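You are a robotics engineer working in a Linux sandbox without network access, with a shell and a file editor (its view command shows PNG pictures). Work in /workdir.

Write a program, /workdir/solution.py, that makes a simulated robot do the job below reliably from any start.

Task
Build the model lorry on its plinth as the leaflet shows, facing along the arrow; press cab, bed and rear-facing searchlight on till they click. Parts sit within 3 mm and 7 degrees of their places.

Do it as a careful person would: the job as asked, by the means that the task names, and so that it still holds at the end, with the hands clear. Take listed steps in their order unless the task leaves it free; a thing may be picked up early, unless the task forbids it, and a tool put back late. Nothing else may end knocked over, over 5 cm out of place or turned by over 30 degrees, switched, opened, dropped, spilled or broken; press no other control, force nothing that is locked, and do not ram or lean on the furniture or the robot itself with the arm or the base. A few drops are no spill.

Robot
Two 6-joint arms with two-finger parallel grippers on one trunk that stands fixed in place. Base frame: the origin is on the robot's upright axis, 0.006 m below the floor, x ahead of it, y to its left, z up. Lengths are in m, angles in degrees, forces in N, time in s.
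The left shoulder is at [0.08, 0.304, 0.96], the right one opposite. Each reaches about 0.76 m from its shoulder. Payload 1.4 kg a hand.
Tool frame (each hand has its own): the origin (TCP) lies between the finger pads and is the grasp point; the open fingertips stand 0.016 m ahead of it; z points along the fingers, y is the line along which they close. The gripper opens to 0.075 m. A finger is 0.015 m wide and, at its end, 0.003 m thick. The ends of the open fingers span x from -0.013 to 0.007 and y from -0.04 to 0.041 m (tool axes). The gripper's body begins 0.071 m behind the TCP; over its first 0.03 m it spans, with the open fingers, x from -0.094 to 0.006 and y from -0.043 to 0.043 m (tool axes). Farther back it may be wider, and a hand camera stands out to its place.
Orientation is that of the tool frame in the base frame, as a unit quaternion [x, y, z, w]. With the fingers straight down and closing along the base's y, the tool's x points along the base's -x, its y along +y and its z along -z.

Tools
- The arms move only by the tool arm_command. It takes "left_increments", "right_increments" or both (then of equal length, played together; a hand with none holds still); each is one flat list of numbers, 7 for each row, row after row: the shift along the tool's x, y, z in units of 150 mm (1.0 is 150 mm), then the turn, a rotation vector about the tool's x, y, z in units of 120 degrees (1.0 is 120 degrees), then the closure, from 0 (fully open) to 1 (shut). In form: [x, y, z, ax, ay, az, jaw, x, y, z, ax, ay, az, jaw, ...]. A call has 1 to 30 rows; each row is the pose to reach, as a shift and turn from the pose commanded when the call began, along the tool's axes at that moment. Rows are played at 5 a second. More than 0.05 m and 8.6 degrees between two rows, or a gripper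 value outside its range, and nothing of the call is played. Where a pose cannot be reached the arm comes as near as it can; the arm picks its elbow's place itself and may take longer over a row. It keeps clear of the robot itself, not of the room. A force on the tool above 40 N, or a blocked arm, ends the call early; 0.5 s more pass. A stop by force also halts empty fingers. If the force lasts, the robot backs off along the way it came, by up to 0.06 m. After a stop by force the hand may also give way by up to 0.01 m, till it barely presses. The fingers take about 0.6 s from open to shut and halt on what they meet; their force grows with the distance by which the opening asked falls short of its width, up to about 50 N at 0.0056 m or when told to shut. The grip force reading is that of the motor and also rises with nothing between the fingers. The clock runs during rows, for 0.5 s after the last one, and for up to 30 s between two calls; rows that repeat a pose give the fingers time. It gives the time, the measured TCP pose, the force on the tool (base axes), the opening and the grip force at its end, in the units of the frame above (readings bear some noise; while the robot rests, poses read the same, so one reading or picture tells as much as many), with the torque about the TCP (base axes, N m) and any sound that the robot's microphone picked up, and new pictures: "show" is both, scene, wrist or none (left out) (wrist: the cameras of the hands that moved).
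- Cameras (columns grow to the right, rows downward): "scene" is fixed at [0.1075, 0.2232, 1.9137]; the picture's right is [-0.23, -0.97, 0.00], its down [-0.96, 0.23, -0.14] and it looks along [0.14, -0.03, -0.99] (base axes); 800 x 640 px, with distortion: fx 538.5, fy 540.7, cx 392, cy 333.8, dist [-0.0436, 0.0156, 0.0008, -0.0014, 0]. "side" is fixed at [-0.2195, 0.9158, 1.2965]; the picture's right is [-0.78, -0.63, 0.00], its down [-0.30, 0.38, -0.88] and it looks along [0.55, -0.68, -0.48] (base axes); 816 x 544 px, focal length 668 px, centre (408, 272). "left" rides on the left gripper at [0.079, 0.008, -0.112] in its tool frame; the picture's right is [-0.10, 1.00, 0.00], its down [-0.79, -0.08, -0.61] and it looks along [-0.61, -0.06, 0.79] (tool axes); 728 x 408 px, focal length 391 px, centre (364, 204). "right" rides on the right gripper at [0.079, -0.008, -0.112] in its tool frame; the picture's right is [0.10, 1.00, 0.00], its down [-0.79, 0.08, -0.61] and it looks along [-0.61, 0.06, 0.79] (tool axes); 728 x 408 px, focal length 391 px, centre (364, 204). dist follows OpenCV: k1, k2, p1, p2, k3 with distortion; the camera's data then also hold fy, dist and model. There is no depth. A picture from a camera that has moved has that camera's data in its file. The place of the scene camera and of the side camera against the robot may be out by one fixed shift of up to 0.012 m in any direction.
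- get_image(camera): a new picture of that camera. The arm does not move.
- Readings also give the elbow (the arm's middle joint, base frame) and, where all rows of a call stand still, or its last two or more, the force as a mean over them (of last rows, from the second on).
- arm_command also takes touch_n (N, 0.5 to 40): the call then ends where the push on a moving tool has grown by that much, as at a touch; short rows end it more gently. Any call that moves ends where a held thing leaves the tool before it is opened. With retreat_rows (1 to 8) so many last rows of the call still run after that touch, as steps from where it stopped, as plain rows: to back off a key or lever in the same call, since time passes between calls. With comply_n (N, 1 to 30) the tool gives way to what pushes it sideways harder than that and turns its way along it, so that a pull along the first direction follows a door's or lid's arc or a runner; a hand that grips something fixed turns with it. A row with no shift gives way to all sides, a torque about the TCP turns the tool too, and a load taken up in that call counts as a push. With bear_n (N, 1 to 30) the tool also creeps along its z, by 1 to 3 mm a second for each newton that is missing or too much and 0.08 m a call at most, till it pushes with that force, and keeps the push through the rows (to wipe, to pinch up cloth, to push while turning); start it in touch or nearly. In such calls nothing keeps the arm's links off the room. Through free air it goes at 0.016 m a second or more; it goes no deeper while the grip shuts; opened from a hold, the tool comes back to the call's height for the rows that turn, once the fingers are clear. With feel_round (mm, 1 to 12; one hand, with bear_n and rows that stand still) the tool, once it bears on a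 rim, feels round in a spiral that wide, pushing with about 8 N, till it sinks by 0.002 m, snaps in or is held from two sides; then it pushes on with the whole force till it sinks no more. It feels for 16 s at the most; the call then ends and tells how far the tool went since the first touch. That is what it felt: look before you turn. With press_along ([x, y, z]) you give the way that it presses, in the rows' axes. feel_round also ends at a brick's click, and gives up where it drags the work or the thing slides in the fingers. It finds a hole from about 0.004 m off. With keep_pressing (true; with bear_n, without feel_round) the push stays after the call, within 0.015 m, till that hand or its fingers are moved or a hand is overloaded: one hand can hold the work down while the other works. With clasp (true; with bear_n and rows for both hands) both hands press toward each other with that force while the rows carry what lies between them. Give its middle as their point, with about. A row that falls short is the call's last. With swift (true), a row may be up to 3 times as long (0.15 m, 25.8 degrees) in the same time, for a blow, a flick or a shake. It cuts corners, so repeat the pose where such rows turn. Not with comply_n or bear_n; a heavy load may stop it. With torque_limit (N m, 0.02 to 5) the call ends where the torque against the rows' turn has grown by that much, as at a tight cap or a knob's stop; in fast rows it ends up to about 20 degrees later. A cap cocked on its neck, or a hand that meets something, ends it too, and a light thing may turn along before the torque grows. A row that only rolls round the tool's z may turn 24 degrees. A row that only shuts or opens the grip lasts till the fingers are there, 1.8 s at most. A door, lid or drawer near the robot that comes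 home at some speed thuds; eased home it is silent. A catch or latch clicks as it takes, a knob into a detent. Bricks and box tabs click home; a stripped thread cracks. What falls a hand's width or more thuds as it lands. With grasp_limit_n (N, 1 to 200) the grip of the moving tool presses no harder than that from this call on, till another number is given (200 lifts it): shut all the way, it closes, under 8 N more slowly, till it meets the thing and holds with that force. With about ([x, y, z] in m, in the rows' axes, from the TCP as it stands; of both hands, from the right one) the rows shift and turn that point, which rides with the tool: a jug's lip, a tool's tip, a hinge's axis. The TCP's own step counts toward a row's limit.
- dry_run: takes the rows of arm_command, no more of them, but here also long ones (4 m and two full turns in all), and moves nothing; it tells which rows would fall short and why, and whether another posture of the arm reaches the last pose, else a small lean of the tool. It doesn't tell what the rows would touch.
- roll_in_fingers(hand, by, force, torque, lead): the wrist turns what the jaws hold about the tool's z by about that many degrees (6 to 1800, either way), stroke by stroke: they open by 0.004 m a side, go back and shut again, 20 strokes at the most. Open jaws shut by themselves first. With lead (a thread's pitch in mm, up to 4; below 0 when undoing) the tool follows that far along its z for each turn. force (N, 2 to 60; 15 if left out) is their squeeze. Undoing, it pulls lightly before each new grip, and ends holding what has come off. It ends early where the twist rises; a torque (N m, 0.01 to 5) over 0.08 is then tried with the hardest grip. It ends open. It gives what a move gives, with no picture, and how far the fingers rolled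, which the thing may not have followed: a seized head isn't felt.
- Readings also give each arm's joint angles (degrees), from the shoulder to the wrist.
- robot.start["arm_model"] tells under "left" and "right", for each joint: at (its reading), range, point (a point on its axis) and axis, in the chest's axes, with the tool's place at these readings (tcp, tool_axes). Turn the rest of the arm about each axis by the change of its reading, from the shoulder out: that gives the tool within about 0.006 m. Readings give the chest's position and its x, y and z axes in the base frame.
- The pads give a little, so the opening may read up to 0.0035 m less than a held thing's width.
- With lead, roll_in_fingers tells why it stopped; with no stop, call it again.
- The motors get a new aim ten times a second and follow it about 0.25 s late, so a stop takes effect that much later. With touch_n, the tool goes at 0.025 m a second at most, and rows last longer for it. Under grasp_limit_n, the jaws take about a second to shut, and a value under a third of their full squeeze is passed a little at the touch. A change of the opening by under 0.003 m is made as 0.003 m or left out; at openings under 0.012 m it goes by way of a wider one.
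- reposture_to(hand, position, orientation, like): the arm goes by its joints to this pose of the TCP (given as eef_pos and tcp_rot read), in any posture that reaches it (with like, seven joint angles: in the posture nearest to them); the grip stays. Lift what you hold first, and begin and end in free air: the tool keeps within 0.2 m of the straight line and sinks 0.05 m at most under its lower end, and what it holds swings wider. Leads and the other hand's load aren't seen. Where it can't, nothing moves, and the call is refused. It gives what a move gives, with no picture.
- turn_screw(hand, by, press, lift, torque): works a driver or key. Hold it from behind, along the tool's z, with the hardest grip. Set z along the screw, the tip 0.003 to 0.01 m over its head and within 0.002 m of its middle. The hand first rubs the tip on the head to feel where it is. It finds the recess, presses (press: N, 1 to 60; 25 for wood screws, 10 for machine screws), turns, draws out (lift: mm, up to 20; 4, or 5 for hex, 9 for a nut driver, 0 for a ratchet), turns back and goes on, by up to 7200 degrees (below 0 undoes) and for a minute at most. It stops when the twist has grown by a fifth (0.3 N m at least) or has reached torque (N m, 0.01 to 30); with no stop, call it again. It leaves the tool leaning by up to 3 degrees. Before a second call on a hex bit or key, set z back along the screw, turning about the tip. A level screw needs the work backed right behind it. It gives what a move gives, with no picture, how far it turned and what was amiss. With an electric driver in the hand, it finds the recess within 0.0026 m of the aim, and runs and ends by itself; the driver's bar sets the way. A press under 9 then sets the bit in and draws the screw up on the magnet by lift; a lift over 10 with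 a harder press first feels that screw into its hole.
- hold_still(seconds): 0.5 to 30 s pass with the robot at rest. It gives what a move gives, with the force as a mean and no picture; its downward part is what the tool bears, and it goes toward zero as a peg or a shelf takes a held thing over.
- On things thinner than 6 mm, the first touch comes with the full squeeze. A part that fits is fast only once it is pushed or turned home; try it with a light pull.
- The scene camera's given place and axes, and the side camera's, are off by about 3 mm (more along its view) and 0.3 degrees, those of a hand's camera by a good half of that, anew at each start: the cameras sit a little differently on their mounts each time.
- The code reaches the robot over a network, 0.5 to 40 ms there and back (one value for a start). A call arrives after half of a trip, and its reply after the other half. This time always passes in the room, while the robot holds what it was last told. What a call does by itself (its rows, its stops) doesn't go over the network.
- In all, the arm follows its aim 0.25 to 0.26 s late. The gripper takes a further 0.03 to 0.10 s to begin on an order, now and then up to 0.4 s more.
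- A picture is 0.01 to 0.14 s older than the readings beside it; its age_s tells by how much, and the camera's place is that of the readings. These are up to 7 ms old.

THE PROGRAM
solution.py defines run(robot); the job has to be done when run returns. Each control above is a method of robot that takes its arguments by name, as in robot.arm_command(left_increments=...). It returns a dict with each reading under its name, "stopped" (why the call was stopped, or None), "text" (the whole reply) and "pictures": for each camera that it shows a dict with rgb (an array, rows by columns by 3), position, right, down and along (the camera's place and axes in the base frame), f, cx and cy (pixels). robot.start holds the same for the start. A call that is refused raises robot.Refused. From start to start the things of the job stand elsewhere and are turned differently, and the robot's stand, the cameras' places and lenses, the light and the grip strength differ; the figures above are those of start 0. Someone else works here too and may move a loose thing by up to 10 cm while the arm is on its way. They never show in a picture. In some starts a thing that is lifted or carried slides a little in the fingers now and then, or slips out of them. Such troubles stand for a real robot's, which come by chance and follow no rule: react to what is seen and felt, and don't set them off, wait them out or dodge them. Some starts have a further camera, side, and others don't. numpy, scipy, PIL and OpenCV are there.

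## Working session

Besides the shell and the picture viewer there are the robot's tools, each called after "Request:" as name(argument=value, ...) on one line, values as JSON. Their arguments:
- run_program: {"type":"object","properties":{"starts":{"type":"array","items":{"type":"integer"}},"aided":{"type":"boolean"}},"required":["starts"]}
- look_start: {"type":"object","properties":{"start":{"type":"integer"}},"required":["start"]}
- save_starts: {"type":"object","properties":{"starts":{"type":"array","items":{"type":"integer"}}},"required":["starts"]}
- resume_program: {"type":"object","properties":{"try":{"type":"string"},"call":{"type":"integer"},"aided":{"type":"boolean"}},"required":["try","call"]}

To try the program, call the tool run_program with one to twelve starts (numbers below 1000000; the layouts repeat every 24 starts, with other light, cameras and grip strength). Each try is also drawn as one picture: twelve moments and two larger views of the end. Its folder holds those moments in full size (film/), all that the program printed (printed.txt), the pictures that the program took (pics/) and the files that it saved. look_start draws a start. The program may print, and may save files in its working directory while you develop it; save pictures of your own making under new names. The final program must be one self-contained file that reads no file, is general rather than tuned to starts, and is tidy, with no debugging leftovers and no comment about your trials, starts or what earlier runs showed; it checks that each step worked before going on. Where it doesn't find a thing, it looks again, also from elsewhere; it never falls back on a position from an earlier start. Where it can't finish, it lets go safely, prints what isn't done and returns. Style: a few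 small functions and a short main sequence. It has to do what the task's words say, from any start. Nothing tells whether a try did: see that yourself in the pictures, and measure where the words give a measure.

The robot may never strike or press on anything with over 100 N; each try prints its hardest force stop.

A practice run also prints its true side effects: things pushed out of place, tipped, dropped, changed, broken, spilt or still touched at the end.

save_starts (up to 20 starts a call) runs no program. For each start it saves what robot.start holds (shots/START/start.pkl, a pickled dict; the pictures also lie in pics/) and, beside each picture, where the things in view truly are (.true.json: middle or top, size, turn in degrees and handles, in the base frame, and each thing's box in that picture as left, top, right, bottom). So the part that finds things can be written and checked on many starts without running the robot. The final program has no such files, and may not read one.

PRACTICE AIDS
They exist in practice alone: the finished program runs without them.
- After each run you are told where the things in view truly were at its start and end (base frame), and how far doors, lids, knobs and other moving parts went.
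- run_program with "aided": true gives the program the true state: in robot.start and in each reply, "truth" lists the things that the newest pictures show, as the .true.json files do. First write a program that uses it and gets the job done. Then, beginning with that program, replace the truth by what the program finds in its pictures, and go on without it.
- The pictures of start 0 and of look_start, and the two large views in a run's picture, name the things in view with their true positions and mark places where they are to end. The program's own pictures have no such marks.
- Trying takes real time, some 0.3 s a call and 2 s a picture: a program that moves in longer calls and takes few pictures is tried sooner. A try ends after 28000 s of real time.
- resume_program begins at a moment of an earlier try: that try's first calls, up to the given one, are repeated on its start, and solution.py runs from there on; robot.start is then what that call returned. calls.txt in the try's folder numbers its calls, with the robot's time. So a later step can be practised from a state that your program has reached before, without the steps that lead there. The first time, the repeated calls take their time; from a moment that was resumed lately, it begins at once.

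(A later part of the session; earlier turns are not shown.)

```bash
cd /workdir && sed -n '/^class Search/,$p' src/c_vision.py; cat src/b_parts.py; cat tracer.py; cat sm.py
```

```text
class Search:
    """Matches the colours of a thing against a picture in which the other bodies are known, leaving out the leaflet's print."""

    def __init__(self, picture, members, others):
        self.picture, self.members, self.others = picture, members, others
        self.size = members[0][0].hull.radius
        self.step, self.yaws = self.spacing()
        height, width = picture.rgb.shape[:2]
        grid = np.stack(np.meshgrid(np.arange(1.5, width, 4), np.arange(1.5, height, 4)), -1)
        depth, colour, which = cast(others, picture.eye, picture.rays(grid).reshape(-1, 3))
        depth[np.isin(which, [k for k, (shape, _) in enumerate(others) if shape is LEAFLET.shape])] = 0
        known = np.c_[tone(colour), np.minimum(depth, 1e4)].reshape(*grid.shape[:2], 4).astype(np.float32)
        known = cv2.resize(known, (width, height), interpolation=cv2.INTER_NEAREST)
        tones = tone(cv2.blur(picture.rgb, (3, 3)))
        self.layers = tones, likeness(tones, known[..., :3]), known[..., 3].copy()

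    def spacing(self):
        """The distance between the places to try, and the turns to try at each."""
        return max(5, self.size / 14), np.linspace(0, 360, int(max(18, self.size / 4)), endpoint=False)

    def sight(self, points):
        """Column, row and distance of points."""
        return np.r_[self.picture.project(points).T, [norm(points - self.picture.eye, axis=1)]]

    def at(self, sights):
        """The tones seen there, how well the known bodies explain them, and whether the view is free."""
        u, v, distance = sights.astype(np.float32)
        seen, explained, depth = (cv2.remap(layer, u, v, cv2.INTER_NEAREST) for layer in self.layers)
        return seen, explained, depth > distance

    def pattern(self, T, count):
        """Points on the thing and on a rim around it, its tones there, and weights that are negative on the rim."""
        bodies, eye = [(shape, T @ local) for shape, local in self.members], self.picture.eye
        corners = np.concatenate([apply(B, shape.hull.points) for shape, B in bodies]) - eye
        ahead = corners.mean(0) / norm(corners.mean(0))
        flat = corners / (corners @ ahead)[:, None] - ahead
        axes = np.linalg.svd(flat - flat.mean(0), full_matrices=False)[2][:2]
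        low, high = (flat @ axes.T).min(0), (flat @ axes.T).max(0)
        step = np.sqrt(np.prod(high - low) / count)
        rim = max(1.5, 0.14 * np.sqrt(count))
        grid = np.stack(np.meshgrid(*[np.arange(a - rim * step, b + rim * step, step) for a, b in zip(low, high)]), -1)
        grid += np.random.default_rng(0).uniform(-0.35, 0.35, grid.shape) * step
        rays = (ahead + grid @ axes).reshape(-1, 3)
        rays /= norm(rays, axis=1)[:, None]
        depth, colour, which = cast(bodies, eye, rays)
        away, nearest = distance_transform_edt(which.reshape(grid.shape[:2]) < 0, return_indices=True)
        keep = away.ravel() <= rim
        nearest, on = np.ravel_multi_index(tuple(nearest), away.shape).ravel()[keep], which[keep] >= 0
        tones = tone(colour[nearest])
        contrast = 1.05 - likeness(tones, tone(TABLE))
        return eye + rays[keep] * depth[nearest, None], tones, np.where(on, 0.6 / contrast[on].sum(), -0.4 / contrast[~on].sum())

    def sights(self, points, T, steps):
        points = np.r_[points, T[None, :3, 3]]
        here = self.sight(points)
        slide = np.stack([self.sight(points + axis) - here for axis in (X, Y, Z)], -1)
        motion = np.dstack([slide, np.cross(points - T[:3, 3], slide), here[..., None]])
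        motion = (motion[:, :-1] - motion[:, -1:]).transpose(0, 2, 1)
        return np.c_[steps, np.ones(len(steps))] @ motion + self.sight(T[:3, 3] + steps[:, :3])[..., None]

    def scores(self, pattern, T, steps):
        """How well the pattern matches after each step; about 0 for no match, 1 at best."""
        points, tones, weights = pattern
        seen, explained, visible = self.at(self.sights(points, T, steps))
        return ((likeness(seen, tones) - explained) * visible) @ weights

    def polish(self, T):
        fit = Fit(self.picture, self.members, T, lying(2, 4), self.others)
        return fit.T, (0.4 + 0.6 * fit.score) * self.scores(self.pattern(fit.T, 900), fit.T, np.zeros((1, 6)))[0]

    def climb(self, T, cov, tries=500):
        """The best pose within the uncertainty, and its score."""
        pattern, random = self.pattern(T, 260), np.random.default_rng(0)
        root = np.linalg.cholesky(cov + 1e-10 * np.eye(6)).T
        best = np.zeros((1, 6))
        for width in (1.2, 0.5, 0.25, 0.1):
            trials = np.r_[best, best[random.integers(len(best), size=tries)] + width * random.normal(size=(tries, 6))]
            scores = self.scores(pattern, T, trials @ root)
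            order = np.argsort(0.002 * (trials ** 2).sum(1) - scores)
            best = trials[order[:8]]
        return nudged(T, best[0] @ root), scores[order[0]]

    def sweep(self, rest, spots, count):
        """The likeliest poses of a thing that lies as `rest` on one of the spots, turned any way."""
        tile = 0.45 * norm(spots.mean(0) - self.picture.eye)
        tiles = np.unique(((spots - spots.mean(0)) / tile).round(), axis=0, return_inverse=True)[1].ravel()
        found = []
        for some, yaw in itertools.product((spots[tiles == k] for k in range(tiles.max() + 1)), self.yaws):
            T = shift(*some.mean(0)) @ turn(Z, yaw) @ rest
            scores = self.scores(self.pattern(T, max(70, self.size)), T, np.c_[some - some.mean(0), 0 * some])
            found += [(scores[k], yaw, some[k]) for k in np.argsort(-scores)[:12] if scores[k] > 0.05]
        kept = []
        for _, yaw, spot in sorted(found, key=lambda f: -f[0]):
            same_place = [abs((yaw - a + 180) % 360 - 180) for a, s in kept if norm(spot - s) < self.size]
            if len(same_place) < 5 and min(same_place, default=180) > 50:
                kept.append((yaw, spot))
            if len(kept) == count:
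                break
        return [shift(*spot) @ turn(Z, yaw) @ rest for yaw, spot in kept]


class LeafletSearch(Search):
    """Matches the leaflet by how dark its print is in each square of the page."""

    def spacing(self):
        return 10, range(-45, 46, 3)

    def pattern(self, T, count):
        ink = np.array([list(row) for row in LEAFLET_INK.split()], float)
        squares = [(286.4 - 21.2 * row, 199.5 - 21 * column, 0) for row, column in np.ndindex(ink.shape)]
        return apply(T, squares), (ink - ink.mean()).ravel()

    def scores(self, pattern, T, steps):
        points, ink = pattern
        seen, _, visible = self.at(self.sights(points, T, steps))
        light = seen[..., 0] * visible
        light -= visible * (light.sum(1) / (visible.sum(1) + 1e-3))[:, None]
        return -light @ ink / (norm(light, axis=1) + 2) / norm(ink)

    def polish(self, T):
        T, score = self.climb(T, lying(4, 2), 100)
        return T, score ** 2


def outline(picture, bodies, others, most=700):
    """Points on the bodies' visible edges, the normals in the picture and the colours on either side."""
    edges = []
    for shape, T in bodies:
        front = shape.sides @ np.r_[apply(inv(T), picture.eye), 1] > 0
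        sharp = (shape.sides[:, 0, :3] * shape.sides[:, 1, :3]).sum(1) < 0.5
        edges.append(apply(T, shape.edges[(front[:, 0] != front[:, 1]) | (front[:, 0] & sharp)]))
    edges = np.concatenate(edges)
    ends = edges - picture.eye
    ends /= norm(ends, axis=2, keepdims=True)
    run = np.r_[0, np.cumsum(norm(ends[:, 1] - ends[:, 0], axis=1) * picture.f[0] + 1e-9)]
    at = np.interp(np.arange(0.5, run[-1], max(1.5, run[-1] / most / 3)), run, np.arange(len(run)))
    along = np.diff(edges[at.astype(int)], axis=1)[:, 0]
    points = edges[at.astype(int), 0] + along * (at % 1)[:, None]
    pixels = picture.project(points)
    keep = picture.inside(pixels)
    reach = norm(points[keep] - picture.eye, axis=1)
    keep[keep] = cast(bodies + others, picture.eye, (points[keep] - picture.eye) / reach[:, None])[0] > reach - 0.4
    points, pixels, along = points[keep], pixels[keep], along[keep]
    tangent = picture.project(points + 0.1 * along / norm(along, axis=1)[:, None]) - pixels
    normal = tangent[:, ::-1] * (1, -1) / (norm(tangent, axis=1)[:, None] + 1e-12)
    beside = np.concatenate([pixels - 1.2 * normal, pixels + 1.2 * normal])
    colours = cast(bodies + others, picture.eye, picture.rays(beside))[1].reshape(2, -1, 3)
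    keep = norm(tone(colours[0]) - tone(colours[1]), axis=1) > 0.7
    return points[keep], normal[keep], colours[:, keep]


def edge_scores(picture, pixels, normal, colours, reach):
    """How well each place along the normals matches the expected edge, and the exact offsets of the peaks."""
    steps = np.arange(-reach - 2, reach + 3)
    line = pixels[:, None] + steps[:, None] * normal[:, None]
    aside = (normal[:, ::-1] * (1, -1))[:, None]
    seen = sum(picture.sample(line + k * aside) for k in (-1, 0, 1)) / 3
    colours = colours * np.clip(np.median(seen.mean((1, 2)) / colours.mean((0, 2))), 0.55, 1.1)
    change = colours[1] - colours[0]
    size = norm(change, axis=1)[:, None]
    slope = np.einsum("nkc,nc->nk", seen[:, 2:] - seen[:, :-2], change / size)
    a, b, c = slope[:, :-2], slope[:, 1:-1], slope[:, 2:]
    tones = tone(seen)
    match = [0.15 + 0.85 * likeness(t, tone(k)[:, None]) for t, k in zip((tones[:, :-4], tones[:, 4:]), colours)]
    score = np.clip((b - 0.015) / (0.35 * size + 0.03), 0, 1) * match[0] * match[1] * ((b >= a) & (b > c))
    return score, steps[2:-2] + np.clip((c - a) / np.maximum(2 * (2 * b - a - c), 1e-6), -0.5, 0.5)


class Edges:
    """The edges of rigidly joined (shape, pose in T) members that a camera sees, and how a step of T moves them."""

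    def __init__(self, picture, members, T, others, most=700):
        self.points, self.normal, self.colours = outline(picture, [(s, T @ local) for s, local in members], list(others), most)
        self.pixels = picture.project(self.points)
        slide = np.stack([((picture.project(self.points + 0.1 * axis) - self.pixels) * self.normal).sum(1) * 10 for axis in (X, Y, Z)], 1)
        self.motion = np.c_[slide, np.cross(self.points - T[:3, 3], slide)]
        self.worth = np.clip((norm(tone(self.colours[0]) - tone(self.colours[1]), axis=1) - 0.7) / 2, 0.1, 1)


class Fit:
    """Refines the pose T of members from their edges in a picture; the score is the share of them that it finds."""
    TRIALS = np.random.default_rng(1).normal(size=(1500, 6)) * np.linspace(0, 1.6, 1500)[:, None] ** 0.5

    def __init__(self, picture, members, guess, cov, others):
        self.T, self.cov, self.score, self.count = guess, cov, 0.0, 0
        self.info, self.prior = np.zeros((6, 6)), np.linalg.inv(cov)
        for _ in range(4):
            edges = Edges(picture, members, self.T, others)
            J, strayed = edges.motion, between(guess, self.T)
            if len(J) < 12:
                self.score = 0.0
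                return
            reach = int(np.clip(4 * np.sqrt(np.percentile(((J @ cov) * J).sum(1), 90)) + 2, 3, 45))
            score, offset = edge_scores(picture, edges.pixels, edges.normal, edges.colours, reach)
            some = slice(None, None, len(J) // 250 + 1)
            step = self.explore(J[some], score[some], edges.worth[some], strayed) if reach > 4 else np.zeros(6)
            step = self.descend(J, score, offset, edges.worth, step, strayed)
            if np.mean((J @ step) ** 2) < 0.64:
                break

    def explore(self, J, score, worth, strayed):
        """The best of many trial steps, each drawn toward the edges near it."""
        reach, rows, prior = score.shape[1] // 2 + 8, np.arange(len(J)), 0.001 * self.prior
        score = np.pad(np.minimum(2 * score, 1), ((0, 0), (8, 8))).astype(np.float32)
        places, squares = np.arange(-reach, reach + 1, dtype=np.float32), (J[:, :, None] * J[:, None]).reshape(-1, 36)

        def index(steps):
            return rows, np.clip(np.rint(steps @ J.T).astype(int) + reach, 0, 2 * reach)

        def ranked(steps):
            return steps[np.argsort((((steps + strayed) @ prior) * (steps + strayed)).sum(1) - votes[index(steps)].sum(1))]

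        best, settled = np.zeros(6), 0
        for widest in (max(reach / 5 - 1.5, 1.5), 1.5):
            steps = best + self.TRIALS @ np.linalg.cholesky(np.linalg.inv(self.prior + settled)).T
            for width in np.geomspace(widest, 1, 4):
                kernel, spring = np.exp(-0.5 * ((places - places[:, None]) / width) ** 2), 2 * width ** 2 * prior
                votes = score @ kernel + 1e-6
                votes, target = np.minimum(votes, 1) * worth[:, None] / worth.sum(), (score * places) @ kernel / votes
                steps = ranked(steps)[:40]
                for _ in range(2):
                    at = index(steps)
                    pull = (votes[at] * target[at]) @ J - spring @ strayed
                    steps = np.linalg.solve((votes[at] @ squares).reshape(-1, 6, 6) + spring, pull[..., None])[..., 0]
            best = ranked(np.r_[steps, [best]])[0]
            settled = 2 * (votes[index(best)] @ squares).reshape(6, 6)
        return best

    def descend(self, J, score, offset, worth, step, strayed):
        rows = np.arange(len(J))
        for width in np.geomspace(1.6, 0.8, 6):
            miss = offset - (J @ step)[:, None]
            vote = score / (1 + (miss / width) ** 2) ** 2
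            best = vote.argmax(1)
            weight = vote[rows, best] * min(1, 100 / len(J))
            self.info = (J.T * weight) @ J
            self.cov = np.linalg.inv(self.info + self.prior)
            step = self.cov @ ((J.T * weight) @ offset[rows, best] - self.prior @ strayed)
        self.T, self.count = nudged(self.T, step), worth.sum()
        self.score = np.average(np.minimum(3 * (score / (1 + (miss / 1.2) ** 4)).max(1), 1), weights=worth)
        return step


# ---------------------------------------------------------------- the things

TABLE = np.array([0.92, 0.92, 0.92])
GREEN, WOOD, BLACK, IRON = (0.42, 0.56, 0.35), (1.08, 0.9, 0.68), (0.24, 0.24, 0.24), (0.33, 0.33, 0.32)
FELT, BROWN, OAK, GREY = (0.76, 0.72, 0.65), (0.6, 0.4, 0.33), (0.82, 0.6, 0.4), (0.68, 0.72, 0.72)
WHITE, CREAM, BRASS, GLASS = (1.2, 1.2, 1.2), (1.15, 1.13, 0.98), (0.9, 0.7, 0.35), (0.95, 1.08, 1.2)
RED, BLUE, SHADE = (0.9, 0.3, 0.28), (0.33, 0.52, 1.0), (0.15, 0.25, 0.12)
AXLES = (78, -38, -86)
PLINTH_TOP = 12.5
WIDEST = 75.0
HALF_TURN = (SAME, turn(Z, 180))
SLOTS = [shift(0, y, 22) for y in (-36, 0, 36)]
LEAFLET_INK = """12232222222232122320 11111211122111221012 10021101221002110012 25675133711787103711
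                 14311244423645214565 11112221122211134443 21113210131101221123 11411117111342111511
                 11466236543762153421 22464355555554255531 21132311131133111111 12541113112799268772
                 26651136415975269782 46672355521211111111"""


class Kind:
    """A shape, the sides it can lie on, the poses that look the same, and the ways to grip it."""

    def __init__(self, name, solids, ups=(Z,), twins=(SAME,), grips=()):
        self.name, self.shape, self.twins = name, Shape(solids), np.array(twins)
        self.rests = [self.resting(np.array(up) / norm(up)) for up in ups]
        self.grips = grips

    def resting(self, up):
        axis = np.cross(up, Z) if abs(up[2]) < 1 else X
        T = turn(axis / norm(axis), np.degrees(np.arccos(up[2])))
        x, y, _ = apply(T, self.shape.hull.centre)
        return shift(-x, -y, -apply(T, self.shape.hull.points)[:, 2].min()) @ T


class Grip:
    def __init__(self, tool, width, cost):
        self.tool, self.width, self.cost, self.opening = tool, width, cost, min(width + 13, WIDEST)


def pinches(point, axis, width, depth, cost=0.0, leans=np.arange(-180, 180, 7.5)):
    """Grips that close along the axis, with the fingertips `depth` beyond the point."""
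    inward = X if axis[2] else -Z
    square = pose(np.c_[np.cross(axis, inward), axis, inward])
    return [Grip(shift(*point) @ turn(axis, lean) @ square @ side @ shift(1, 0, depth - 16), width, cost)
            for lean in leans for side in HALF_TURN]


def plinth():
    solids = [rounded(both(139.7), both(67.7), (-PLINTH_TOP, -0.2), 3.9, BROWN), box(both(134), both(62), (-0.2, 0), FELT),
              box((-5, 24.8), both(4.1, 44), (0, 0.1), WHITE), prism([(24.8, 33.8), (24.8, 54.2), (45.2, 44)], (0, 0.1), WHITE)]
    for x, s in itertools.product(AXLES, (1, -1)):
        solids += [box(both(16.7, x), (s * 50.1, s * 53.9), (0, 3.1), WOOD)]
        solids += [box((x + k * 12.9, x + k * 16.7), (s * 35.1, s * 50.1), (0, 3.1), WOOD) for k in (1, -1)]
    return Kind("plinth", solids)


def axle():
    solids = [lathe([(5.9, -27), (5.9, 27)], BLACK, turn(X, 90))]
    for T in (turn(X, 90), turn(X, -90)):
        solids += [lathe([(9.4, 27), (9.4, 35.2)], BLACK, T), lathe([(18.5, 35.2), (21, 37.7), (21, 46.4), (18.5, 49)], BLACK, T)]
    twins = [side @ turn(Y, a) for side in HALF_TURN for a in range(0, 360, 10)]
    return Kind("axle", solids, (Z, Y), twins, pinches((0, 0, 0), X, 12, 12, leans=range(-50, 51, 10))[::2])


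def chassis():
    solids = [rounded((-111.8, 118.4), both(25.05), (-13.6, 0), 1.65, IRON), box((118.4, 124), both(39.8), (-11.6, -5.3), IRON)]
    solids += [tenon(both(long, x), both(wide), (0, 8.1), 1.45, WOOD)
               for x, long, wide in ((-58, 30.1, 8.05), (28.3, 8.05, 14.05), (75.9, 12.05, 7.05), (107.4, 2.55, 11.05))]
    wing = [(12.3, -8.1), (48.4, -8), (61.3, 3.9), (78.45, 9), (96.7, 4.8), (106.3, -6.1)]
    for s in (1, -1):
        solids += [Solid([(x, s * y, z - d) for x, z in ends for y in (25, 50) for d in (0, 1.75)], GREEN)
                   for ends in zip(wing, wing[1:])]
        solids += [box((x + k * 6.9, x + k * 13.1), (s * 15.2, s * 25.2), (-25, -13.6), BLACK) for x in AXLES for k in (1, -1)]
    grips = pinches((-2, 0, -6.3), Y, 50, 7) + pinches((3, 0, -5.5), Y, 50, 4, 1) + pinches((28.35, 0, 4), X, 16, 1.5, 5)
    return Kind("chassis", solids, (Z, -Z), grips=grips)


def bonnet():
    solids = [rounded(both(23.5), both(19.95), (0, 35.7), 5.2, GREEN), box(both(22), both(0.8), (35.7, 36.1), IRON),
              box(both(12.2), both(7.2), (-0.1, 0), SHADE)]
    solids += [box(both(0.8, 5 * k), (s * 19.95, s * 20.15), (11.4, 25.6), BLACK) for k in range(-3, 4) for s in (1, -1)]
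    grips = pinches((0, 0, 23), Y, 40, 7) + pinches((0, 0, 23), X, 47, 7) + pinches((0, 0, 17.9), Z, 36, 8, 1)
    grips += pinches((0, 0, 27), Y, 40, 3, 2, range(-52, 53, 4)) + pinches((0, 0, 27), X, 47, 3, 2, range(-52, 53, 4))
    return Kind("bonnet", solids, (Z, X, Y, -Z), HALF_TURN, grips)


def radiator():
    solids = [rounded(both(7.1), both(21.1), (0, 40.3), 3.3, GREEN), lathe([(2.6, 40.3), (2.6, 42.8)], BRASS, facets=12),
              box((7.1, 7.4), both(15), (5.3, 33.8), (0.5, 0.5, 0.5))]
    for T in (shift(0, y, 25.8) @ turn(Y, 90) for y in both(26)):
        solids += [lathe([(5.1, 1.3), (5.1, 9.8)], BLACK, T, 12), lathe([(4.9, 9.8), (4.9, 10.3)], CREAM, T, 12)]
    grips = pinches((-1, 0, 35.5), Y, 42.2, 3.5) + pinches((5, 0, 25.8), Y, 62.2, 9, 1) + pinches((0, 0, 26), X, 14.8, 8)
    grips += pinches((-4, 0, 31), Y, 42.2, 1.5, 2) + pinches((5.5, 0, 25.8), Y, 62.2, 4, 2.5)
    grips += [grip for y in both(27.2) for grip in pinches((5.6, y, 22), X, 9, 0, 9)]
    return Kind("radiator", solids, (Z, X, (-1, 0, 0.15), -Z), grips=grips)


def cab():
    solids = [rounded(both(23), both(29), (0, 62.2), 3.1, GREEN), rounded((-24.1, 27), both(29.5), (61.2, 66), 2.2, IRON),
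              box(both(8.2), both(14.2), (-0.1, 0), SHADE)]
    for s in (1, -1):
        solids += [box((-10.2, 16.7), (s * 29, s * 29.2), (37.9, 57.3), GLASS), box((23, 23.2), (s * 1.5, s * 24.2), (40, 57), GLASS)]
        solids += [prism([(0, 10.5), (-2.9, 0), (2.9, 0)], both(0.2), RED, shift(3, s * 29, 20) @ turn(X, 90) @ turn(Z, a))
                   for a in range(0, 360, 72)]
    grips = pinches((0, 0, 36), Y, 59, 10) + pinches((-8, 0, 44), Y, 59, 7, 1) + pinches((1.5, 0, 56), X, 51.2, 8, 2)
    grips += pinches((-13, 0, 33), Z, 66.2, 7, 3)
    return Kind("cab", solids, ((-1, 0, 0.07), Z, X, Y, -Y, -Z), grips=grips)


def bed():
    solids = [box(both(59.5), both(47.15), (11.5, 16.1), WOOD), box((54.1, 59.6), both(46.95), (16.1, 50), GREEN),
              box(both(52.5), both(23.3), (0, 11.5), BLACK), box(both(11.85, 23.65), both(11.85), (16.1, 32), GREEN),
              tenon(both(5, 23.65), both(5), (32, 40.4), 1.4, WOOD), lathe([(4, 16.1), (4, 32.5), (2.8, 34.5)], WOOD, shift(-18.55), 12)]
    posts = [(x, y) for x in ((46.05, 54.1), (-48.4, -40.5)) for y in ((34.45, 37.15), (43.4, 47.05))]
    posts += [((-59.5, -48.4), (34.3, 47.05)), ((-59.5, -57.15), (26.5, 34.3)), ((-50.85, -48.4), (26.5, 34.3))]
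    solids += [box(x, s * np.array(y), (16.1, 32.15), BLACK) for x, y in posts for s in (1, -1)]
    grips = pinches((23.5, 0, 27), Y, 24, 7) + pinches((23.5, 0, 27), X, 24, 7) + pinches((0, 0, 5), Y, 47, 3, 2)
    return Kind("bed", solids, (Z, (0.16, 0, -1), -X, Y, -Y), grips=grips)


def spare():
    solids = [lathe([(20.2, -5), (20.8, -4.4), (20.8, 4.4), (20.2, 5)], BLACK), lathe([(12.1, -5.1), (12.1, 5.1)], GREEN),
              lathe([(6, -6.9), (6, 6.9)], GREEN, facets=12), lathe([(4.6, -7), (4.6, 7)], (0.1, 0.14, 0.08), facets=12)]
    twins = [turn(Z, a) @ turn(X, b) for a in range(0, 360, 12) for b in (0, 180)]
    grips = pinches((0, 0, 0), Y, 42, 3, 0, range(-60, 61, 10)) + pinches((0, 0, 2), Y, 42, 1, 2, range(-60, 61, 4))
    return Kind("spare wheel", solids, (Z, X), twins, grips[::2])


def board(name, length):
    grips = pinches((0, 0, 6), Y, 5, 6, leans=range(-60, 61, 10))[::2] + pinches((length / 2 - 12, 0, 0), Z, 28, 1, 1)
    grips += pinches((length / 2 - 12, 0, 0), Z, 28, -0.7, 2, [s * lean for s in (1, -1) for lean in (66, 74, 106, 114)])
    grips += pinches((0, 0, 9), X, length, 4, 3, range(-60, 61, 10))[::2] if length < WIDEST else []
    half = tenon(both(length / 2), both(2.5), (0, 14), 1.5, GREEN).points
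    return Kind(name, [Solid([*half, *-half], GREEN)], (Y, Z), [*HALF_TURN, turn(X, 180), turn(Y, 180)], grips)


def searchlight():
    drum = shift(0, 0, 38.3) @ turn(Y, -50.5)
    solids = [rounded(both(12.05), both(12.05), (0, 12.3), 1.8, GREY), box(both(4.7), both(21), (12.3, 15.5), GREY),
              lathe([(16.6, -8.7), (16.6, 13.3)], GREY, drum), lathe([(17.15, 12.8), (17.15, 13.8)], BRASS, drum),
              lathe([(15.15, 13.3), (15.15, 13.85)], CREAM, drum), box(both(5.1), both(5.1), (-0.1, 0), IRON)]
    solids += [box(both(4.7), (s * 18, s * 21), (15.5, 43.2), GREY) for s in (1, -1)]
    grips = pinches((0, 0, 29), Y, 42, 10) + pinches((0, 0, 6), X, 24, 4, 2) + pinches((0, 0, 36), Y, 42, 1.5, 5)
    ups = (-1, 0, 0.13), Z, (1, 0, 0.29), (1, 0, -0.82), *[(x, s, 0.15) for x in (0, 1.1) for s in (1, -1)]
    return Kind("searchlight", solids, ups, grips=grips)


def block():
    ribs = [box(both(30), (y + s * 3.45, y + s * 10.8), (8, 17.3), OAK) for y in (-36, 0, 36) for s in (1, -1)]
    grips = pinches((0, 0, 11), X, 60, 6) + [grip for y in both(45.5) for grip in pinches((0, y, 8.5), X, 60, 2.5, 1)]
    return Kind("slotted block", [box(both(30), both(50), (0, 8), OAK)] + ribs, grips=grips)


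def rocked(degrees):
    """How a board moves as it leans in its slot."""
    return shift(0, 0, -8) @ turn(X, degrees) @ shift(0, 0, 8)


def bottle():
    return Kind("paint bottle", [lathe([(28, 0), (28, 100), (15, 120)], BLUE), lathe([(28.2, 25), (28.2, 80)], (1, 1.05, 1.2)),
                                 lathe([(16, 120), (16, 142)], WHITE)])


LEAFLET = Kind("leaflet", [box((0, 300), both(210), (-3, 0), WHITE)], ((0.885, 0, 0.466),))
SIDE_BOARD, TAIL_BOARD = board("side board", 100), board("tail board", 67)


import pickle,os,time,traceback
np.set_printoptions(precision=1,suppress=True,linewidth=200)
class _D: log=None; n=0; b=None; t0=time.time(); calls=0; sim=0; moves=[]
DEG=np.array([1,1,1,57.3,57.3,57.3])
def _w(*a): print('%4d %4d'%(_D.calls,time.time()-_D.t0),*a,file=_D.log,flush=True)
def _ov(p,bodies,others,label):
    pts,n,c=outline(p,list(bodies),list(others),most=400); uv=p.project(pts); H,W=p.rgb.shape[:2]
    if not len(uv): return
    x0,y0=np.maximum(uv.min(0)-25,0).astype(int); x1,y1=np.minimum(uv.max(0)+25,[W,H]).astype(int); s=min(400/(x1-x0),300/(y1-y0))
    im=cv2.resize(np.clip(np.maximum(p.rgb[y0:y1,x0:x1,::-1],0)**.8*215,0,255).astype(np.uint8),None,fx=s,fy=s,interpolation=cv2.INTER_CUBIC)
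    for u,v in (uv-[x0,y0]+.5)*s-.5: cv2.circle(im,(int(round(u*8)),int(round(v*8))),3,(0,0,255),-1,cv2.LINE_AA,3)
    im=im[::-1,::-1].copy(); cv2.putText(im,label,(2,14),0,.5,(255,0,0),2); _D.n+=1; cv2.imwrite('ov/%04d_%03d.jpg'%(_D.calls,_D.n),im)
def state(b):
    F=b.belief.frames
    return dict(cov=b.belief.cov,frames=[(F.index(f.parent) if f.parent else None,f.local) for f in F],ground=b.ground,
      arms=[{k:v for k,v in a.__dict__.items() if isinstance(v,(np.ndarray,float,int,list))} for a in b.arms])
def trace(k,*a):
    if k=='see':
        p,t,f,o=a; _w('  see',getattr(p.frame.parent,'side','scene')[0],t.name,'%.2f'%f.score,int(f.count),between(t.T,f.T)*DEG); _ov(p,[(s,f.T@L) for s,L in o[0]],o[1],'%d %s %.2f'%(_D.calls,t.name,f.score))
    elif k=='find':
        p,t,T,s,g=a; _w('  find',getattr(p.frame.parent,'side','scene')[0],t.name,' '.join('%.2f'%x for x in sorted([x[1] for x in g])[::-1][:3]),T[:3,3],T[2,:3]); _ov(p,[(t.shape,T)],[],'%d F %s %.2f'%(_D.calls,t.name,s))
    elif k=='snap': _D.b=a[0]; pickle.dump((a[1],state(a[0])),open('ov/%04d.pkl'%_D.calls,'wb'))
    elif k=='plan': _w('PLAN',a[0].name,'%.1f'%a[1],[(h[0].side[0],h[1].width,round(np.degrees(np.arccos(np.clip(-(T@h[1].tool)[2,2],-1,1))))) for h,T in a[2]])
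    elif k=='note': r=a[0]; _D.moves.append((_D.calls,r.side,r.read,r.aim,np.r_[a[1][r.side+'_wrist_force'],a[1][r.side+'_torque']],r.bias,r.friction,r.gap))
    elif k=='settle': _w('    settle',a[0])
    elif k=='data': _D.moves.append(a)
    else: _w(k,*[round(float(x),2) if isinstance(x,(float,np.floating)) else x for x in a])
class _R:
    def __init__(s,r): s.r=r; s.start=r.start; s.Refused=r.Refused
    def __getattr__(s,n):
        def f(**k):
            if n=='dry_run':
                r=s.r.dry_run(**k)
                if 'every row' not in r['text']: _w('  !! dry',r['text'][:200])
                return r
            if _D.calls>=1700: raise RuntimeError('call cap')
            _D.calls+=1; r=getattr(s.r,n)(**k); _D.last=r
            if n!='get_image':
                x=[l for l in r['text'].split('\n') if not l.startswith(('time','left_','right_','chest')) and 'joints allow' not in l]
                if x: _w('  !!',' / '.join(x)[:300])
            return r
        return f
_run=run
def run(robot):
    os.makedirs('ov',exist_ok=True); _D.log=open('log.txt','w')
    try: _run(_R(robot))
    except Exception: _w(traceback.format_exc()); print(traceback.format_exc().split('\n')[-2])
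    _w('END cpu',round(time.process_time())); pickle.dump(_D.moves,open('data.pkl','wb'))
import sys,re,glob
for f in sorted(glob.glob(f'/workdir/runs/{int(sys.argv[1]):03d}_start*/log.txt'),key=lambda f:int(f.split('start')[1].split('/')[0])):
    o=[];n=0
    for l in open(f):
        w=l.split()
        if ' LOWERED' in l: n=int(re.search(r' (\d) \[',l)[1])
        elif ' PLACED' in l: o.append('%s%s%s'%(w[3][:3],w[0],'(%d)'%n if n else '')); n=0
        elif 'heard:' in l: o.append({'snap':'+'}.get(w[-1],w[-1].upper()+w[0]))
        elif 'TROUBLE' in l: o.append('T'+w[0])
        elif 'END' in l: o.append('END %s %ss cpu%s'%(w[0],w[1],w[-1]))
    print(f.split('start')[1].split('/')[0]+':',' '.join(o).replace('+ ','+'))
```

```bash
cd /workdir && grep -l "left the\|slipped\|leaves the\|thud" runs/01[2-9]*/log.txt | head -20; for f in $(grep -l "slipped" runs/01[0-9]*/log.txt); do echo == $f; grep -n -B4 -m1 "slipped" $f | cut -c1-200; done; cat src/e_arm.py
```

```text
runs/014_start2/log.txt
runs/015_start11/log.txt
runs/017_start11/log.txt
runs/018_start15/log.txt
runs/019_start28/log.txt
# ---------------------------------------------------------------- the arms

LIMITS = np.radians([[-148, -88, 14, -88, -88, -118], [148, 118, 175, 88, 88, 118]])
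AXES = (2, 1, 1, 1, 0, 2)
LINKS = np.array([(0, 0, 0), (20, 0, 0), (0, 0, 264), (-60, 0, 245), (0, 0, 74), (0, 0, 0)], float)
TCP = np.array([44, 0, 166.4])
LINK_WEIGHTS = (14, 10, 4.5, 4, 7.5)
STIFFNESS = np.array([80, 80, 80, 10, 10, 10]) * 1000.0
BACKLASH = np.radians([0.14, 0.02, 0.02, 0.05, 0.05, 0.04])
GIVE = np.array([0.05, 0.04, 0.04, 0.06, 0.06, 0.05])
FRICTION = np.radians([0.3, 1.5, 1.0, 0.7, 0.7, 0.65])
SCATTER = np.radians([0.1, 0.4, 0.25, 0.15, 0.15, 0.15])
FINGER_SECTIONS = [(16, (-7, 5), 3), (0, (-17, 6), 7), (-28, (-38, 7), 12), (-55, (-90, 8), 22), (-69, (-98, 8), 23)]
FINGERS = [Shape([Solid([(x, s * y, z) for z, xs, thick in ends for x in xs for y in (0, thick)], BLACK)
                  for ends in zip(FINGER_SECTIONS, FINGER_SECTIONS[1:])]) for s in (1, -1)]
HAND = Shape([box((-94, 8), both(48), (-84, -63), BLACK), lathe([(30, -197), (30, -84)], BLACK, shift(-44), 8),
              box((-20, 75), both(10), (-127, -118), BLACK),
              box(both(11), both(19), both(11), BLACK, shift(87.5, 0, -124) @ turn(Y, -38))])
LIMBS = {1: Shape([box(both(40), both(45), (-40, 304), WHITE)]),
         2: Shape([box((-98, -24), both(38), (-10, 280), WHITE), box((-98, 40), both(45), (-40, 70), BLACK)]),
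         3: Shape([box((-85, 32), both(36), (-32, 106), BLACK)])}
STAND = Shape([box((-80, 158), both(445), (795, 862), BLACK), box((-85, 5), both(45), (862, 1500), BLACK)]
              + [box(both(42, 60), both(42, y), (862, 960), BLACK) for y in both(300)])
TRUNK = Shape(STAND.solids + [box((18, 130), both(50, y), (960, 1100), BLACK) for y in both(300)])


def hand_bodies(tool, gap):
    return [(finger, tool @ shift(0, s * gap / 2)) for finger, s in zip(FINGERS, (1, -1))] + [(HAND, tool)]


def link_poses(base, joints):
    """Poses of the six links and of the tool, for any array of joint angles."""
    T, poses = shift(*base), []
    for k, axis in enumerate(AXES):
        step = np.tile(shift(*LINKS[k]), joints.shape[:-1] + (1, 1))
        a, b = (axis + 1) % 3, (axis + 2) % 3
        step[..., a, a] = step[..., b, b] = np.cos(joints[..., k])
        step[..., b, a], step[..., a, b] = np.sin(joints[..., k]), -np.sin(joints[..., k])
        T = T @ step
        poses.append(T)
    return poses + [T @ shift(*TCP)]


def joints_for(base, tools):
    """Joint angles with the elbow up for any array of tool poses; out of reach, the elbow is past its limit."""
    wrist = tools[..., :3, 3] - tools[..., :3, :3] @ TCP - base
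    swing = np.arctan2(wrist[..., 1], wrist[..., 0])
    cos, sin = np.cos(swing)[..., None], np.sin(swing)[..., None]
    out, across = cos * tools[..., 0, :3] + sin * tools[..., 1, :3], cos * tools[..., 1, :3] - sin * tools[..., 0, :3]
    pitch = np.arctan2(-out[..., 2], -tools[..., 2, 2]) + np.pi
    r = norm(wrist[..., :2], axis=-1) - LINKS[1, 0] - LINKS[4, 2] * np.sin(pitch)
    z = wrist[..., 2] - LINKS[4, 2] * np.cos(pitch)
    upper, fore = LINKS[2, 2], norm(LINKS[3])
    bend = np.arccos(np.clip((r * r + z * z - upper ** 2 - fore ** 2) / (2 * upper * fore), -1, 1))
    shoulder = np.arctan2(r, z) - np.arctan2(fore * np.sin(bend), upper + fore * np.cos(bend))
    elbow = bend - np.arctan2(LINKS[3, 0], LINKS[3, 2])
    return np.stack([swing, shoulder, elbow, pitch - shoulder - elbow, -np.arcsin(np.clip(across[..., 2], -1, 1)),
                     np.arctan2(across[..., 0], across[..., 1])], -1)


def twists(links, pivot):
    """The step about the pivot that each joint makes as it turns, as the columns of a matrix."""
    axes = np.stack([link[..., :3, axis] for link, axis in zip(links, AXES)], -2)
    places = np.stack([link[..., :3, 3] for link in links[:6]], -2)
    return np.concatenate([np.cross(axes, pivot[..., None, :] - places), axes], -1).swapaxes(-1, -2)


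def weight_torques(links):
    torques = 0
    for k, weight in enumerate(LINK_WEIGHTS, 1):
        middle = (links[k][..., :3, 3] + links[k + 1][..., :3, 3]) / 2
        torques -= weight / 1000 * twists(links, middle)[..., 2, :] * (np.arange(6) <= k)
    return torques


def leeway(joints):
    """Degrees by which each joint stays inside its range."""
    return np.degrees(np.minimum(joints - LIMITS[0], LIMITS[1] - joints))


class Trouble(Exception):
    """A step did not work."""


class Barred(Trouble):
    """The robot would not follow a way."""


class Arm(Frame):
    """The frame is the tool's true pose: the read joints, their learnt errors, and a little slack."""
    SLACK = spread(0.8, 0.16)
    SUBSETS = np.array(list(itertools.product((0, 1), repeat=6)))[1:]

    def __init__(self, belief, robot, side):
        super().__init__(belief, None, SAME, self.SLACK)
        self.robot, self.side, self.outward = robot, side, 1 if side == "left" else -1
        self.base = np.array([60, 300 * self.outward, 960.0])
        sizes = np.r_[np.radians([4, 0.9, 0.9, 2.8, 2.5, 2.8, 0.001, 0.03, 0.03, 0.1, 0.15, 0.2]), 15, 15, 15, np.radians([1, 1.5, 4.5])]
        self.error_slot = belief.add(np.diag(sizes ** 2))
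        self.errors = np.r_[np.zeros(6), np.radians([0, 0.03, 0.03, 0.48, 0.4, 0.4]), np.zeros(6)]
        self.friction, self.bias = FRICTION, np.radians([0, -0.25, -0.15, 0, 0, 0])
        self.read = self.aim = self.taken_up = self.reading(robot.start)
        self.jaw, self.opening, self.clicks, self.caution, self.mishaps = 0.0, WIDEST, 0, 1, []
        self.note(robot.start)
        self.lens = Picture(robot.start["pictures"][side])
        self.camera = Frame(belief, self, inv(link_poses(self.base, self.read)[-1]) @ self.lens.T, spread((1.6, 1.2, 2.2), 0.2))
        self.assume_calibrated()

    def assume_calibrated(self):
        """With the fingers straight down, the errors leave the fingertips within some millimetres of the reading."""
        for x, y in itertools.product((220, 400), (-220, 150)):
            tool = shift(*self.base + (x, y * self.outward, -130)) @ turn(Y, 180)
            joints, H = joints_for(self.base, tool), np.zeros((3, len(self.belief.cov)))
            H[:, self.error_slot] = self.jacobian(joints, tool[:3, 3])[:3] @ self.misreading(joints)[1]
            self.belief.absorb(H, np.eye(3) / 6 ** 2, -H[:, self.error_slot] @ self.errors / 6 ** 2, np.zeros((3, 3)))

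    def misreading(self, joints, towards=1, rounds=2):
        """True less read angles, from the read ones (towards 1) or the true ones (-1), and its slope by the errors.

        The errors are each joint's zero, its sag under weight, and a shift and turn of the whole arm. The joints
        stand in for that shift and turn, but by no more than a limit, which tells near full stretch.
        """
        sag = np.eye(6) * weight_torques(link_poses(self.base, joints))[..., None]
        own, whole = self.errors[:6] + sag @ self.errors[6:12], 0
        for _ in range(rounds):
            links = link_poses(self.base, np.maximum(joints + towards * whole / 2 + min(towards, 0) * own, LIMITS[0] + 0.03))
            slope = np.linalg.inv(twists(links, self.base))
            whole = slope @ self.errors[12:]
            size = np.maximum(norm(whole, axis=-1, keepdims=True) / 0.19, 1)
            whole = whole / size
        unit = whole * (size > 1) / 0.19
        slope = (slope - unit[..., None] * (unit[..., None, :] @ slope)) / size[..., None]
        return own + whole, np.concatenate([np.eye(6) + 0 * sag, sag, slope], -1)

    def room(self, joints):
        """Degrees by which both the true and the read angles stay inside their ranges."""
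        room = leeway(joints)
        some = room.min(-1) > 0
        room[some] = np.minimum(room[some], leeway(joints[some] - self.misreading(joints[some], -1, 1)[0]))
        return room

    def jacobian(self, joints, pivot):
        return twists(link_poses(self.base, joints), pivot)

    def reading(self, reply):
        """The joint angles, refined by the finer reading of the tool."""
        get = lambda name: np.array(reply[f"{self.side}_{name}"])
        mirror = np.array([-self.outward, 1, 1, 1, -self.outward, -self.outward])
        read = np.radians(get("joint angles")[[0, 1, 3, 4, 5, 6]] - (0, 0, 0, 0, 90, 0)) * mirror
        tool = pose(Rotation.from_quat(get("tcp_rot")).as_matrix(), 1000 * get("eef_pos"))
        J = self.jacobian(read, tool[:3, 3])
        weighted = J.T @ np.linalg.inv(spread(0.13, 0.045))
        miss = between(link_poses(self.base, read)[-1], tool)
        return read + np.linalg.solve(weighted @ J + np.eye(6) / np.radians(0.035) ** 2, weighted @ miss)

    def note(self, reply):
        read = self.reading(reply)
        kept = np.exp(-(np.degrees(norm(read - self.read)) + 0.2) / 50)
        self.local = nudged(SAME, kept * between(SAME, self.local))
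        self.belief.fade(self.slot, kept, (1 - kept ** 2) * self.SLACK)
        coasted = np.abs(read - self.read) > 0.08
        self.read, self.gap = read, 1000 * float(reply[f"{self.side}_finger_gap"])
        self.taken_up = np.where(coasted, read, np.clip(self.taken_up, read - BACKLASH, read + BACKLASH))
        self.clicks += any(sound in reply["text"].partition("heard")[2] for sound in ("snap", "click"))
        trace("note", self, reply)
        self.correct(np.zeros(len(self.belief.cov)))

    def correct(self, errors):
        super().correct(errors)
        self.errors = self.errors + errors[self.error_slot]
        self.misread, self.terms = self.misreading(self.read)
        self.joints = self.taken_up - GIVE * (self.aim - self.read) + self.misread
        self.links = link_poses(self.base, self.joints)

    @property
    def carrier(self):
        return self.links[-1]

    def motion(self, pivot):
        H = super().motion(pivot)
        H[:, self.error_slot] = self.jacobian(self.joints, pivot) @ self.terms
        return H

    @contextlib.contextmanager
    def imagined_at(self, tool, gap):
        kept, self.links, self.gap = (self.links, self.gap), link_poses(self.base, joints_for(self.base, tool)), gap
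        try:
            yield
        finally:
            self.links, self.gap = kept

    def bodies(self):
        return hand_bodies(self.T, self.gap) + [(shape, self.links[k]) for k, shape in LIMBS.items()]

    def play(self, aims):
        """Sends joint aims as rows of tool poses, with more rows where the steps are too long."""
        rows = [self.aim]
        for aim in np.clip(aims, LIMITS[0] + 0.005, LIMITS[1] - 0.005):
            mm, degrees = apart(*link_poses(self.base, np.array([rows[-1], aim]))[-1])
            rows += list(np.linspace(rows[-1], aim, int(max(mm / 42, degrees / 7.5, np.abs(aim - rows[-1]).max() / 0.14)) + 2)[1:])
        while len(rows) > 1:
            tools = link_poses(self.base, np.array(rows[:31]))[-1]
            steps = [np.r_[T[:3, 3] / 150, np.degrees(rotvec(T)) / 120, self.jaw] for T in inv(tools[0]) @ tools[1:]]
            steps = list(itertools.takewhile(lambda step: norm(step[3:6]) < 1.25, steps))
            order = {f"{self.side}_increments": np.ravel(steps).tolist()}
            if "fall short" in self.robot.dry_run(**order)["text"]:
                raise Barred(f"the {self.side} arm would not get there")
            reply = self.robot.arm_command(**order)
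            rows = rows[len(steps):]
            self.aim = self.reading(reply) if reply["stopped"] else rows[0]
            self.note(reply)
            if reply["stopped"]:
                raise Trouble(f"the {self.side} arm was stopped: {reply['stopped']}")

    def lead(self, reads, ahead):
        """Leads the joints through these readings, each one ahead of its friction, and then takes the load off."""
        ways = np.tanh(np.diff(np.r_[[self.read], reads], axis=0) / np.radians(0.04))
        aims = reads + self.bias + ways * ahead
        self.play([*aims, aims[-1], reads[-1] + self.bias])

    def follow(self, path):
        self.lead(path - self.misreading(path, -1)[0], 0.85 * self.friction)

    def glide(self, goal, step=10):
        """Moves the tool along a straight line."""
        start, way = self.T, between(self.T, goal)
        count = int(max(norm(way[:3]), 150 * norm(way[3:])) / step) + 1
        path = joints_for(self.base, np.array([nudged(start, way * (k + 1) / count) for k in range(count)]) @ inv(self.local))
        if leeway(path).min() < -4:
            raise Trouble(f"the {self.side} arm does not reach")
        self.follow(path)

    def settle(self, goal, weights, tries=12):
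        """Steps as few joints as will do till the weighted miss is below 1; returns the number of steps."""
        extra = np.zeros(6)
        for count in range(tries):
            miss = weights @ between(self.T, goal)
            trace("settle", miss)
            if norm(miss) < 1 + 0.04 * count or (extra > 0.7 * self.friction).any():
                break
            A = (weights @ self.jacobian(self.joints, self.T[:3, 3])) * self.SUBSETS[:, None]
            steps = np.linalg.pinv(A) @ miss
            left = norm(miss - np.einsum("sij,sj->si", A, steps), axis=1) + (leeway(self.read + 1.2 * steps) < 1).any(1)
            step = steps[(norm(A * SCATTER, axis=(1, 2)) + left + 20 * np.maximum(left - 0.75 - 0.03 * count, 0)).argmin()]
            step, before = np.clip(step, -0.06, 0.06) * (np.abs(step) > 1e-6), self.read
            step += (step != 0) * (self.taken_up - self.read + np.sign(step) * BACKLASH)
            self.lead([before + step], self.friction + extra)
            trace("data", self.side, step, self.read - before, self.bias, self.friction, extra)
            stuck = np.abs(self.read - before) < 0.3 * np.abs(step)
            short = np.clip(before + step - self.read + np.sign(step) * extra, -0.01, 0.01) * (step != 0) * ~stuck
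            self.bias = np.clip(self.bias + 0.25 * short, -0.6 * FRICTION, 0.6 * FRICTION)
            self.friction = np.clip(self.friction + 0.2 * short * np.sign(step), FRICTION / 2, FRICTION * 2)
            extra = np.where(stuck, np.minimum(extra + 0.2 * self.friction, FRICTION), 0)
        return count

    def sink(self, mm, shakes=0):
        """Lowers the tool by the shoulder alone, so that its way is known exactly; the wrist may shake more and more."""
        high = self.read + self.bias
        high[1] = max(high[1] + self.friction[1], self.aim[1])
        low = high + np.eye(6)[1] * mm / abs(self.jacobian(self.joints, self.T[:3, 3])[2, 1])
        if shakes:
            wobble = [(0, 0, 0, np.cos(a), np.sin(a), np.sin(1.7 * a)) for a in 0.85 * np.arange(shakes)]
            self.play([*np.linspace(high, low, shakes) + np.linspace(1.4, 2.8, shakes)[:, None] * self.friction * wobble, low, low])
        else:
            self.play([*np.linspace(self.aim, low, 5)[2:], low])

    def bear(self, goal, forces):
        """Aims at the goal and pushes on what is there with each of the forces in turn."""
        way = joints_for(self.base, goal @ inv(self.local)) - self.joints
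        share = np.minimum(np.arange(1, len(forces) + 1) / min(len(forces), 4), 1)[:, None]
        push = forces @ self.jacobian(self.joints, apply(self.T, (-1, 0, 8)))[:3] / STIFFNESS
        unloaded = self.joints - self.misread
        self.play(unloaded + self.bias + share * way + np.tanh(way / np.radians(0.2)) * self.friction + (1 + GIVE) * push)

    def relax(self):
        for _ in range(1 + (np.abs(self.aim - self.read).max() > 0.08)):
            self.play(np.linspace(self.aim, self.read + self.bias - GIVE * (self.aim - self.read), 4)[1:])

    def open_to(self, gap):
        jaw = float(np.clip(1 - gap / WIDEST, 0, 1))
        if jaw != self.jaw:
            self.jaw = jaw
            self.play([self.aim] * 2)
```

```bash
cd /workdir && for f in runs/014_start2 runs/015_start11 runs/017_start11 runs/018_start15 runs/019_start28; do echo == $f; grep -v "settle\|  see" $f/log.txt | grep -B3 -A6 -m1 "left the\|slipped\|leaves the\|thud" | cut -c1-220; done
```

```text
== runs/014_start2
1193 2016 doubted
1221 2082 doubted
1221 2082 doubted
1231 2105   !! heard: thud
1300 2203 hover [ 8.8 11.6  3.8  1.6  0.2  1. ]
1301 2205 sunk [21.7 21.6 -8.9  3.3  0.2  2.5]
1303 2207 LOWERED side board 6 [21.7 21.6 -8.9  3.3  0.2  2.5]
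1303 2207 TROUBLE the side board does not go in
1306 2219 TROUBLE no place to put the side board down
1307 2221 TROUBLE no place to put the side board down
== runs/015_start11
 458  773   find r cab 0.48 0.26 0.23 [ 266.3 -232.2  757.9] [-1.  -0.   0.1]
 458  773 PLAN cab 8.5 [('r', 59, 60)]
 468  785 gripped 57.5 59 [-1.1  0.   1.3 -0.1 -0.5  0. ]
 471  791   !! stopped in row 8 (right hand): the held thing left the tool; the commanded pose is now the measured one
 471  791 TROUBLE the right arm was stopped: stopped in row 8 (right hand): the held thing left the tool; the commanded pose is now the measured one
 474  797 gone searchlight
 474  797   find s searchlight 0.20 0.19 0.15 [ 409.7 -153.5  747. ] [-1.  -0.   0.1]
 474  800   find s searchlight 0.30 0.29 0.27 [ 152.4 -142.9  753.9] [0.  1.  0.2]
 474  803   find s cab 0.51 0.38 0.29 [ 338.  -163.1  758.8] [1. 0. 0.]
 478  812   find r cab 0.65 0.19 0.18 [ 340.4 -162.4  759.4] [1. 0. 0.]
== runs/017_start11
 103  273 gripped 10.9 12 [ 0.   0.6  1.5 -0.  -0.3 -0.1]
 106  281   !! dry right hand would fall short: row 27, 28, 29, 30 (row 27: joint 4, 6 at its end (1 is at the shoulder); short by 0.021 m and 185.0 degrees; another posture of the arm reaches the last pose)
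 106  281 TROUBLE the right arm would not get there
 109  290   !! stopped in row 9 (left hand): the held thing left the tool; the commanded pose is now the measured one
 109  290 TROUBLE the left arm was stopped: stopped in row 9 (left hand): the held thing left the tool; the commanded pose is now the measured one
 112  297   find s axle 0.67 0.67 0.31 [440.4 225.1 756.4] [-0. -0.  1.]
 115  303   find l axle 0.59 0.59 0.06 [441.9 224.2 755.9] [-0.  0.  1.]
 115  303 PLAN axle 6.2 [('l', 12, 22)]
 125  313 gripped 11.0 12 [-0.3  1.2  1.   0.  -0.   0.1]
 128  319   !! dry right hand would fall short: row 27 (row 27: joint 6 at its end (1 is at the shoulder); short by 0.022 m and 188.0 degrees; another posture of the arm reaches the last pose)
== runs/018_start15
 259  480   find r bonnet 0.67 0.66 0.26 [ 416.5 -346.3  733.9] [-0. -0.  1.]
 259  480 PLAN bonnet 3.6 [('r', 47, 0)]
 267  488 gripped 46.1 47 [-0.5 -0.1  0.6 -0.  -0.1  0.2]
 270  496   !! stopped in row 15 (right hand): the held thing left the tool; the commanded pose is now the measured one
 270  496 TROUBLE the right arm was stopped: stopped in row 15 (right hand): the held thing left the tool; the commanded pose is now the measured one
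 273  504   find s bonnet 0.54 0.53 0.47 [ 541.1 -249.7  733.6] [-0. -0.  1.]
 276  511   find r bonnet 0.31 0.31 0.24 [ 538.1 -248.7  734. ] [-0. -0.  1.]
 276  512   find r bonnet 0.55 0.45 0.31 [ 553.9 -254.1  753.3] [0. 1. 0.]
 276  514 PLAN bonnet 19.3 [('r', 47, 165), ('r', 47, 23)]
 289  526 gripped 46.3 47 [ 0.1  1.2  0.8 -0.3 -0.1  0.2]
== runs/019_start28
 107  295   find r axle 0.63 0.63 0.07 [ 392.5 -113.5  760.9] [-0.  0.  1.]
 107  296 PLAN axle 4.2 [('r', 12, 10)]
 117  305 gripped 11.0 12 [ 0.3  0.3  0.3 -0.2 -0.  -0.1]
 120  310   !! stopped in row 16 (right hand): the held thing left the tool; the commanded pose is now the measured one
 120  310 TROUBLE the right arm was stopped: stopped in row 16 (right hand): the held thing left the tool; the commanded pose is now the measured one
 124  317   find s axle 0.56 0.55 0.13 [ 535.2 -137.1  760.6] [-0. -0.  1.]
 128  325   find r axle 0.38 0.38 0.12 [ 546.5 -138.7  761.5] [-0.  -0.1  1. ]
 128  325 TROUBLE no way to bring the axle to its place
 133  338   find r axle 0.35 0.33 0.19 [ 540.9 -134.6  761.2] [-0. -0.  1.]
 133  338 doubted
```

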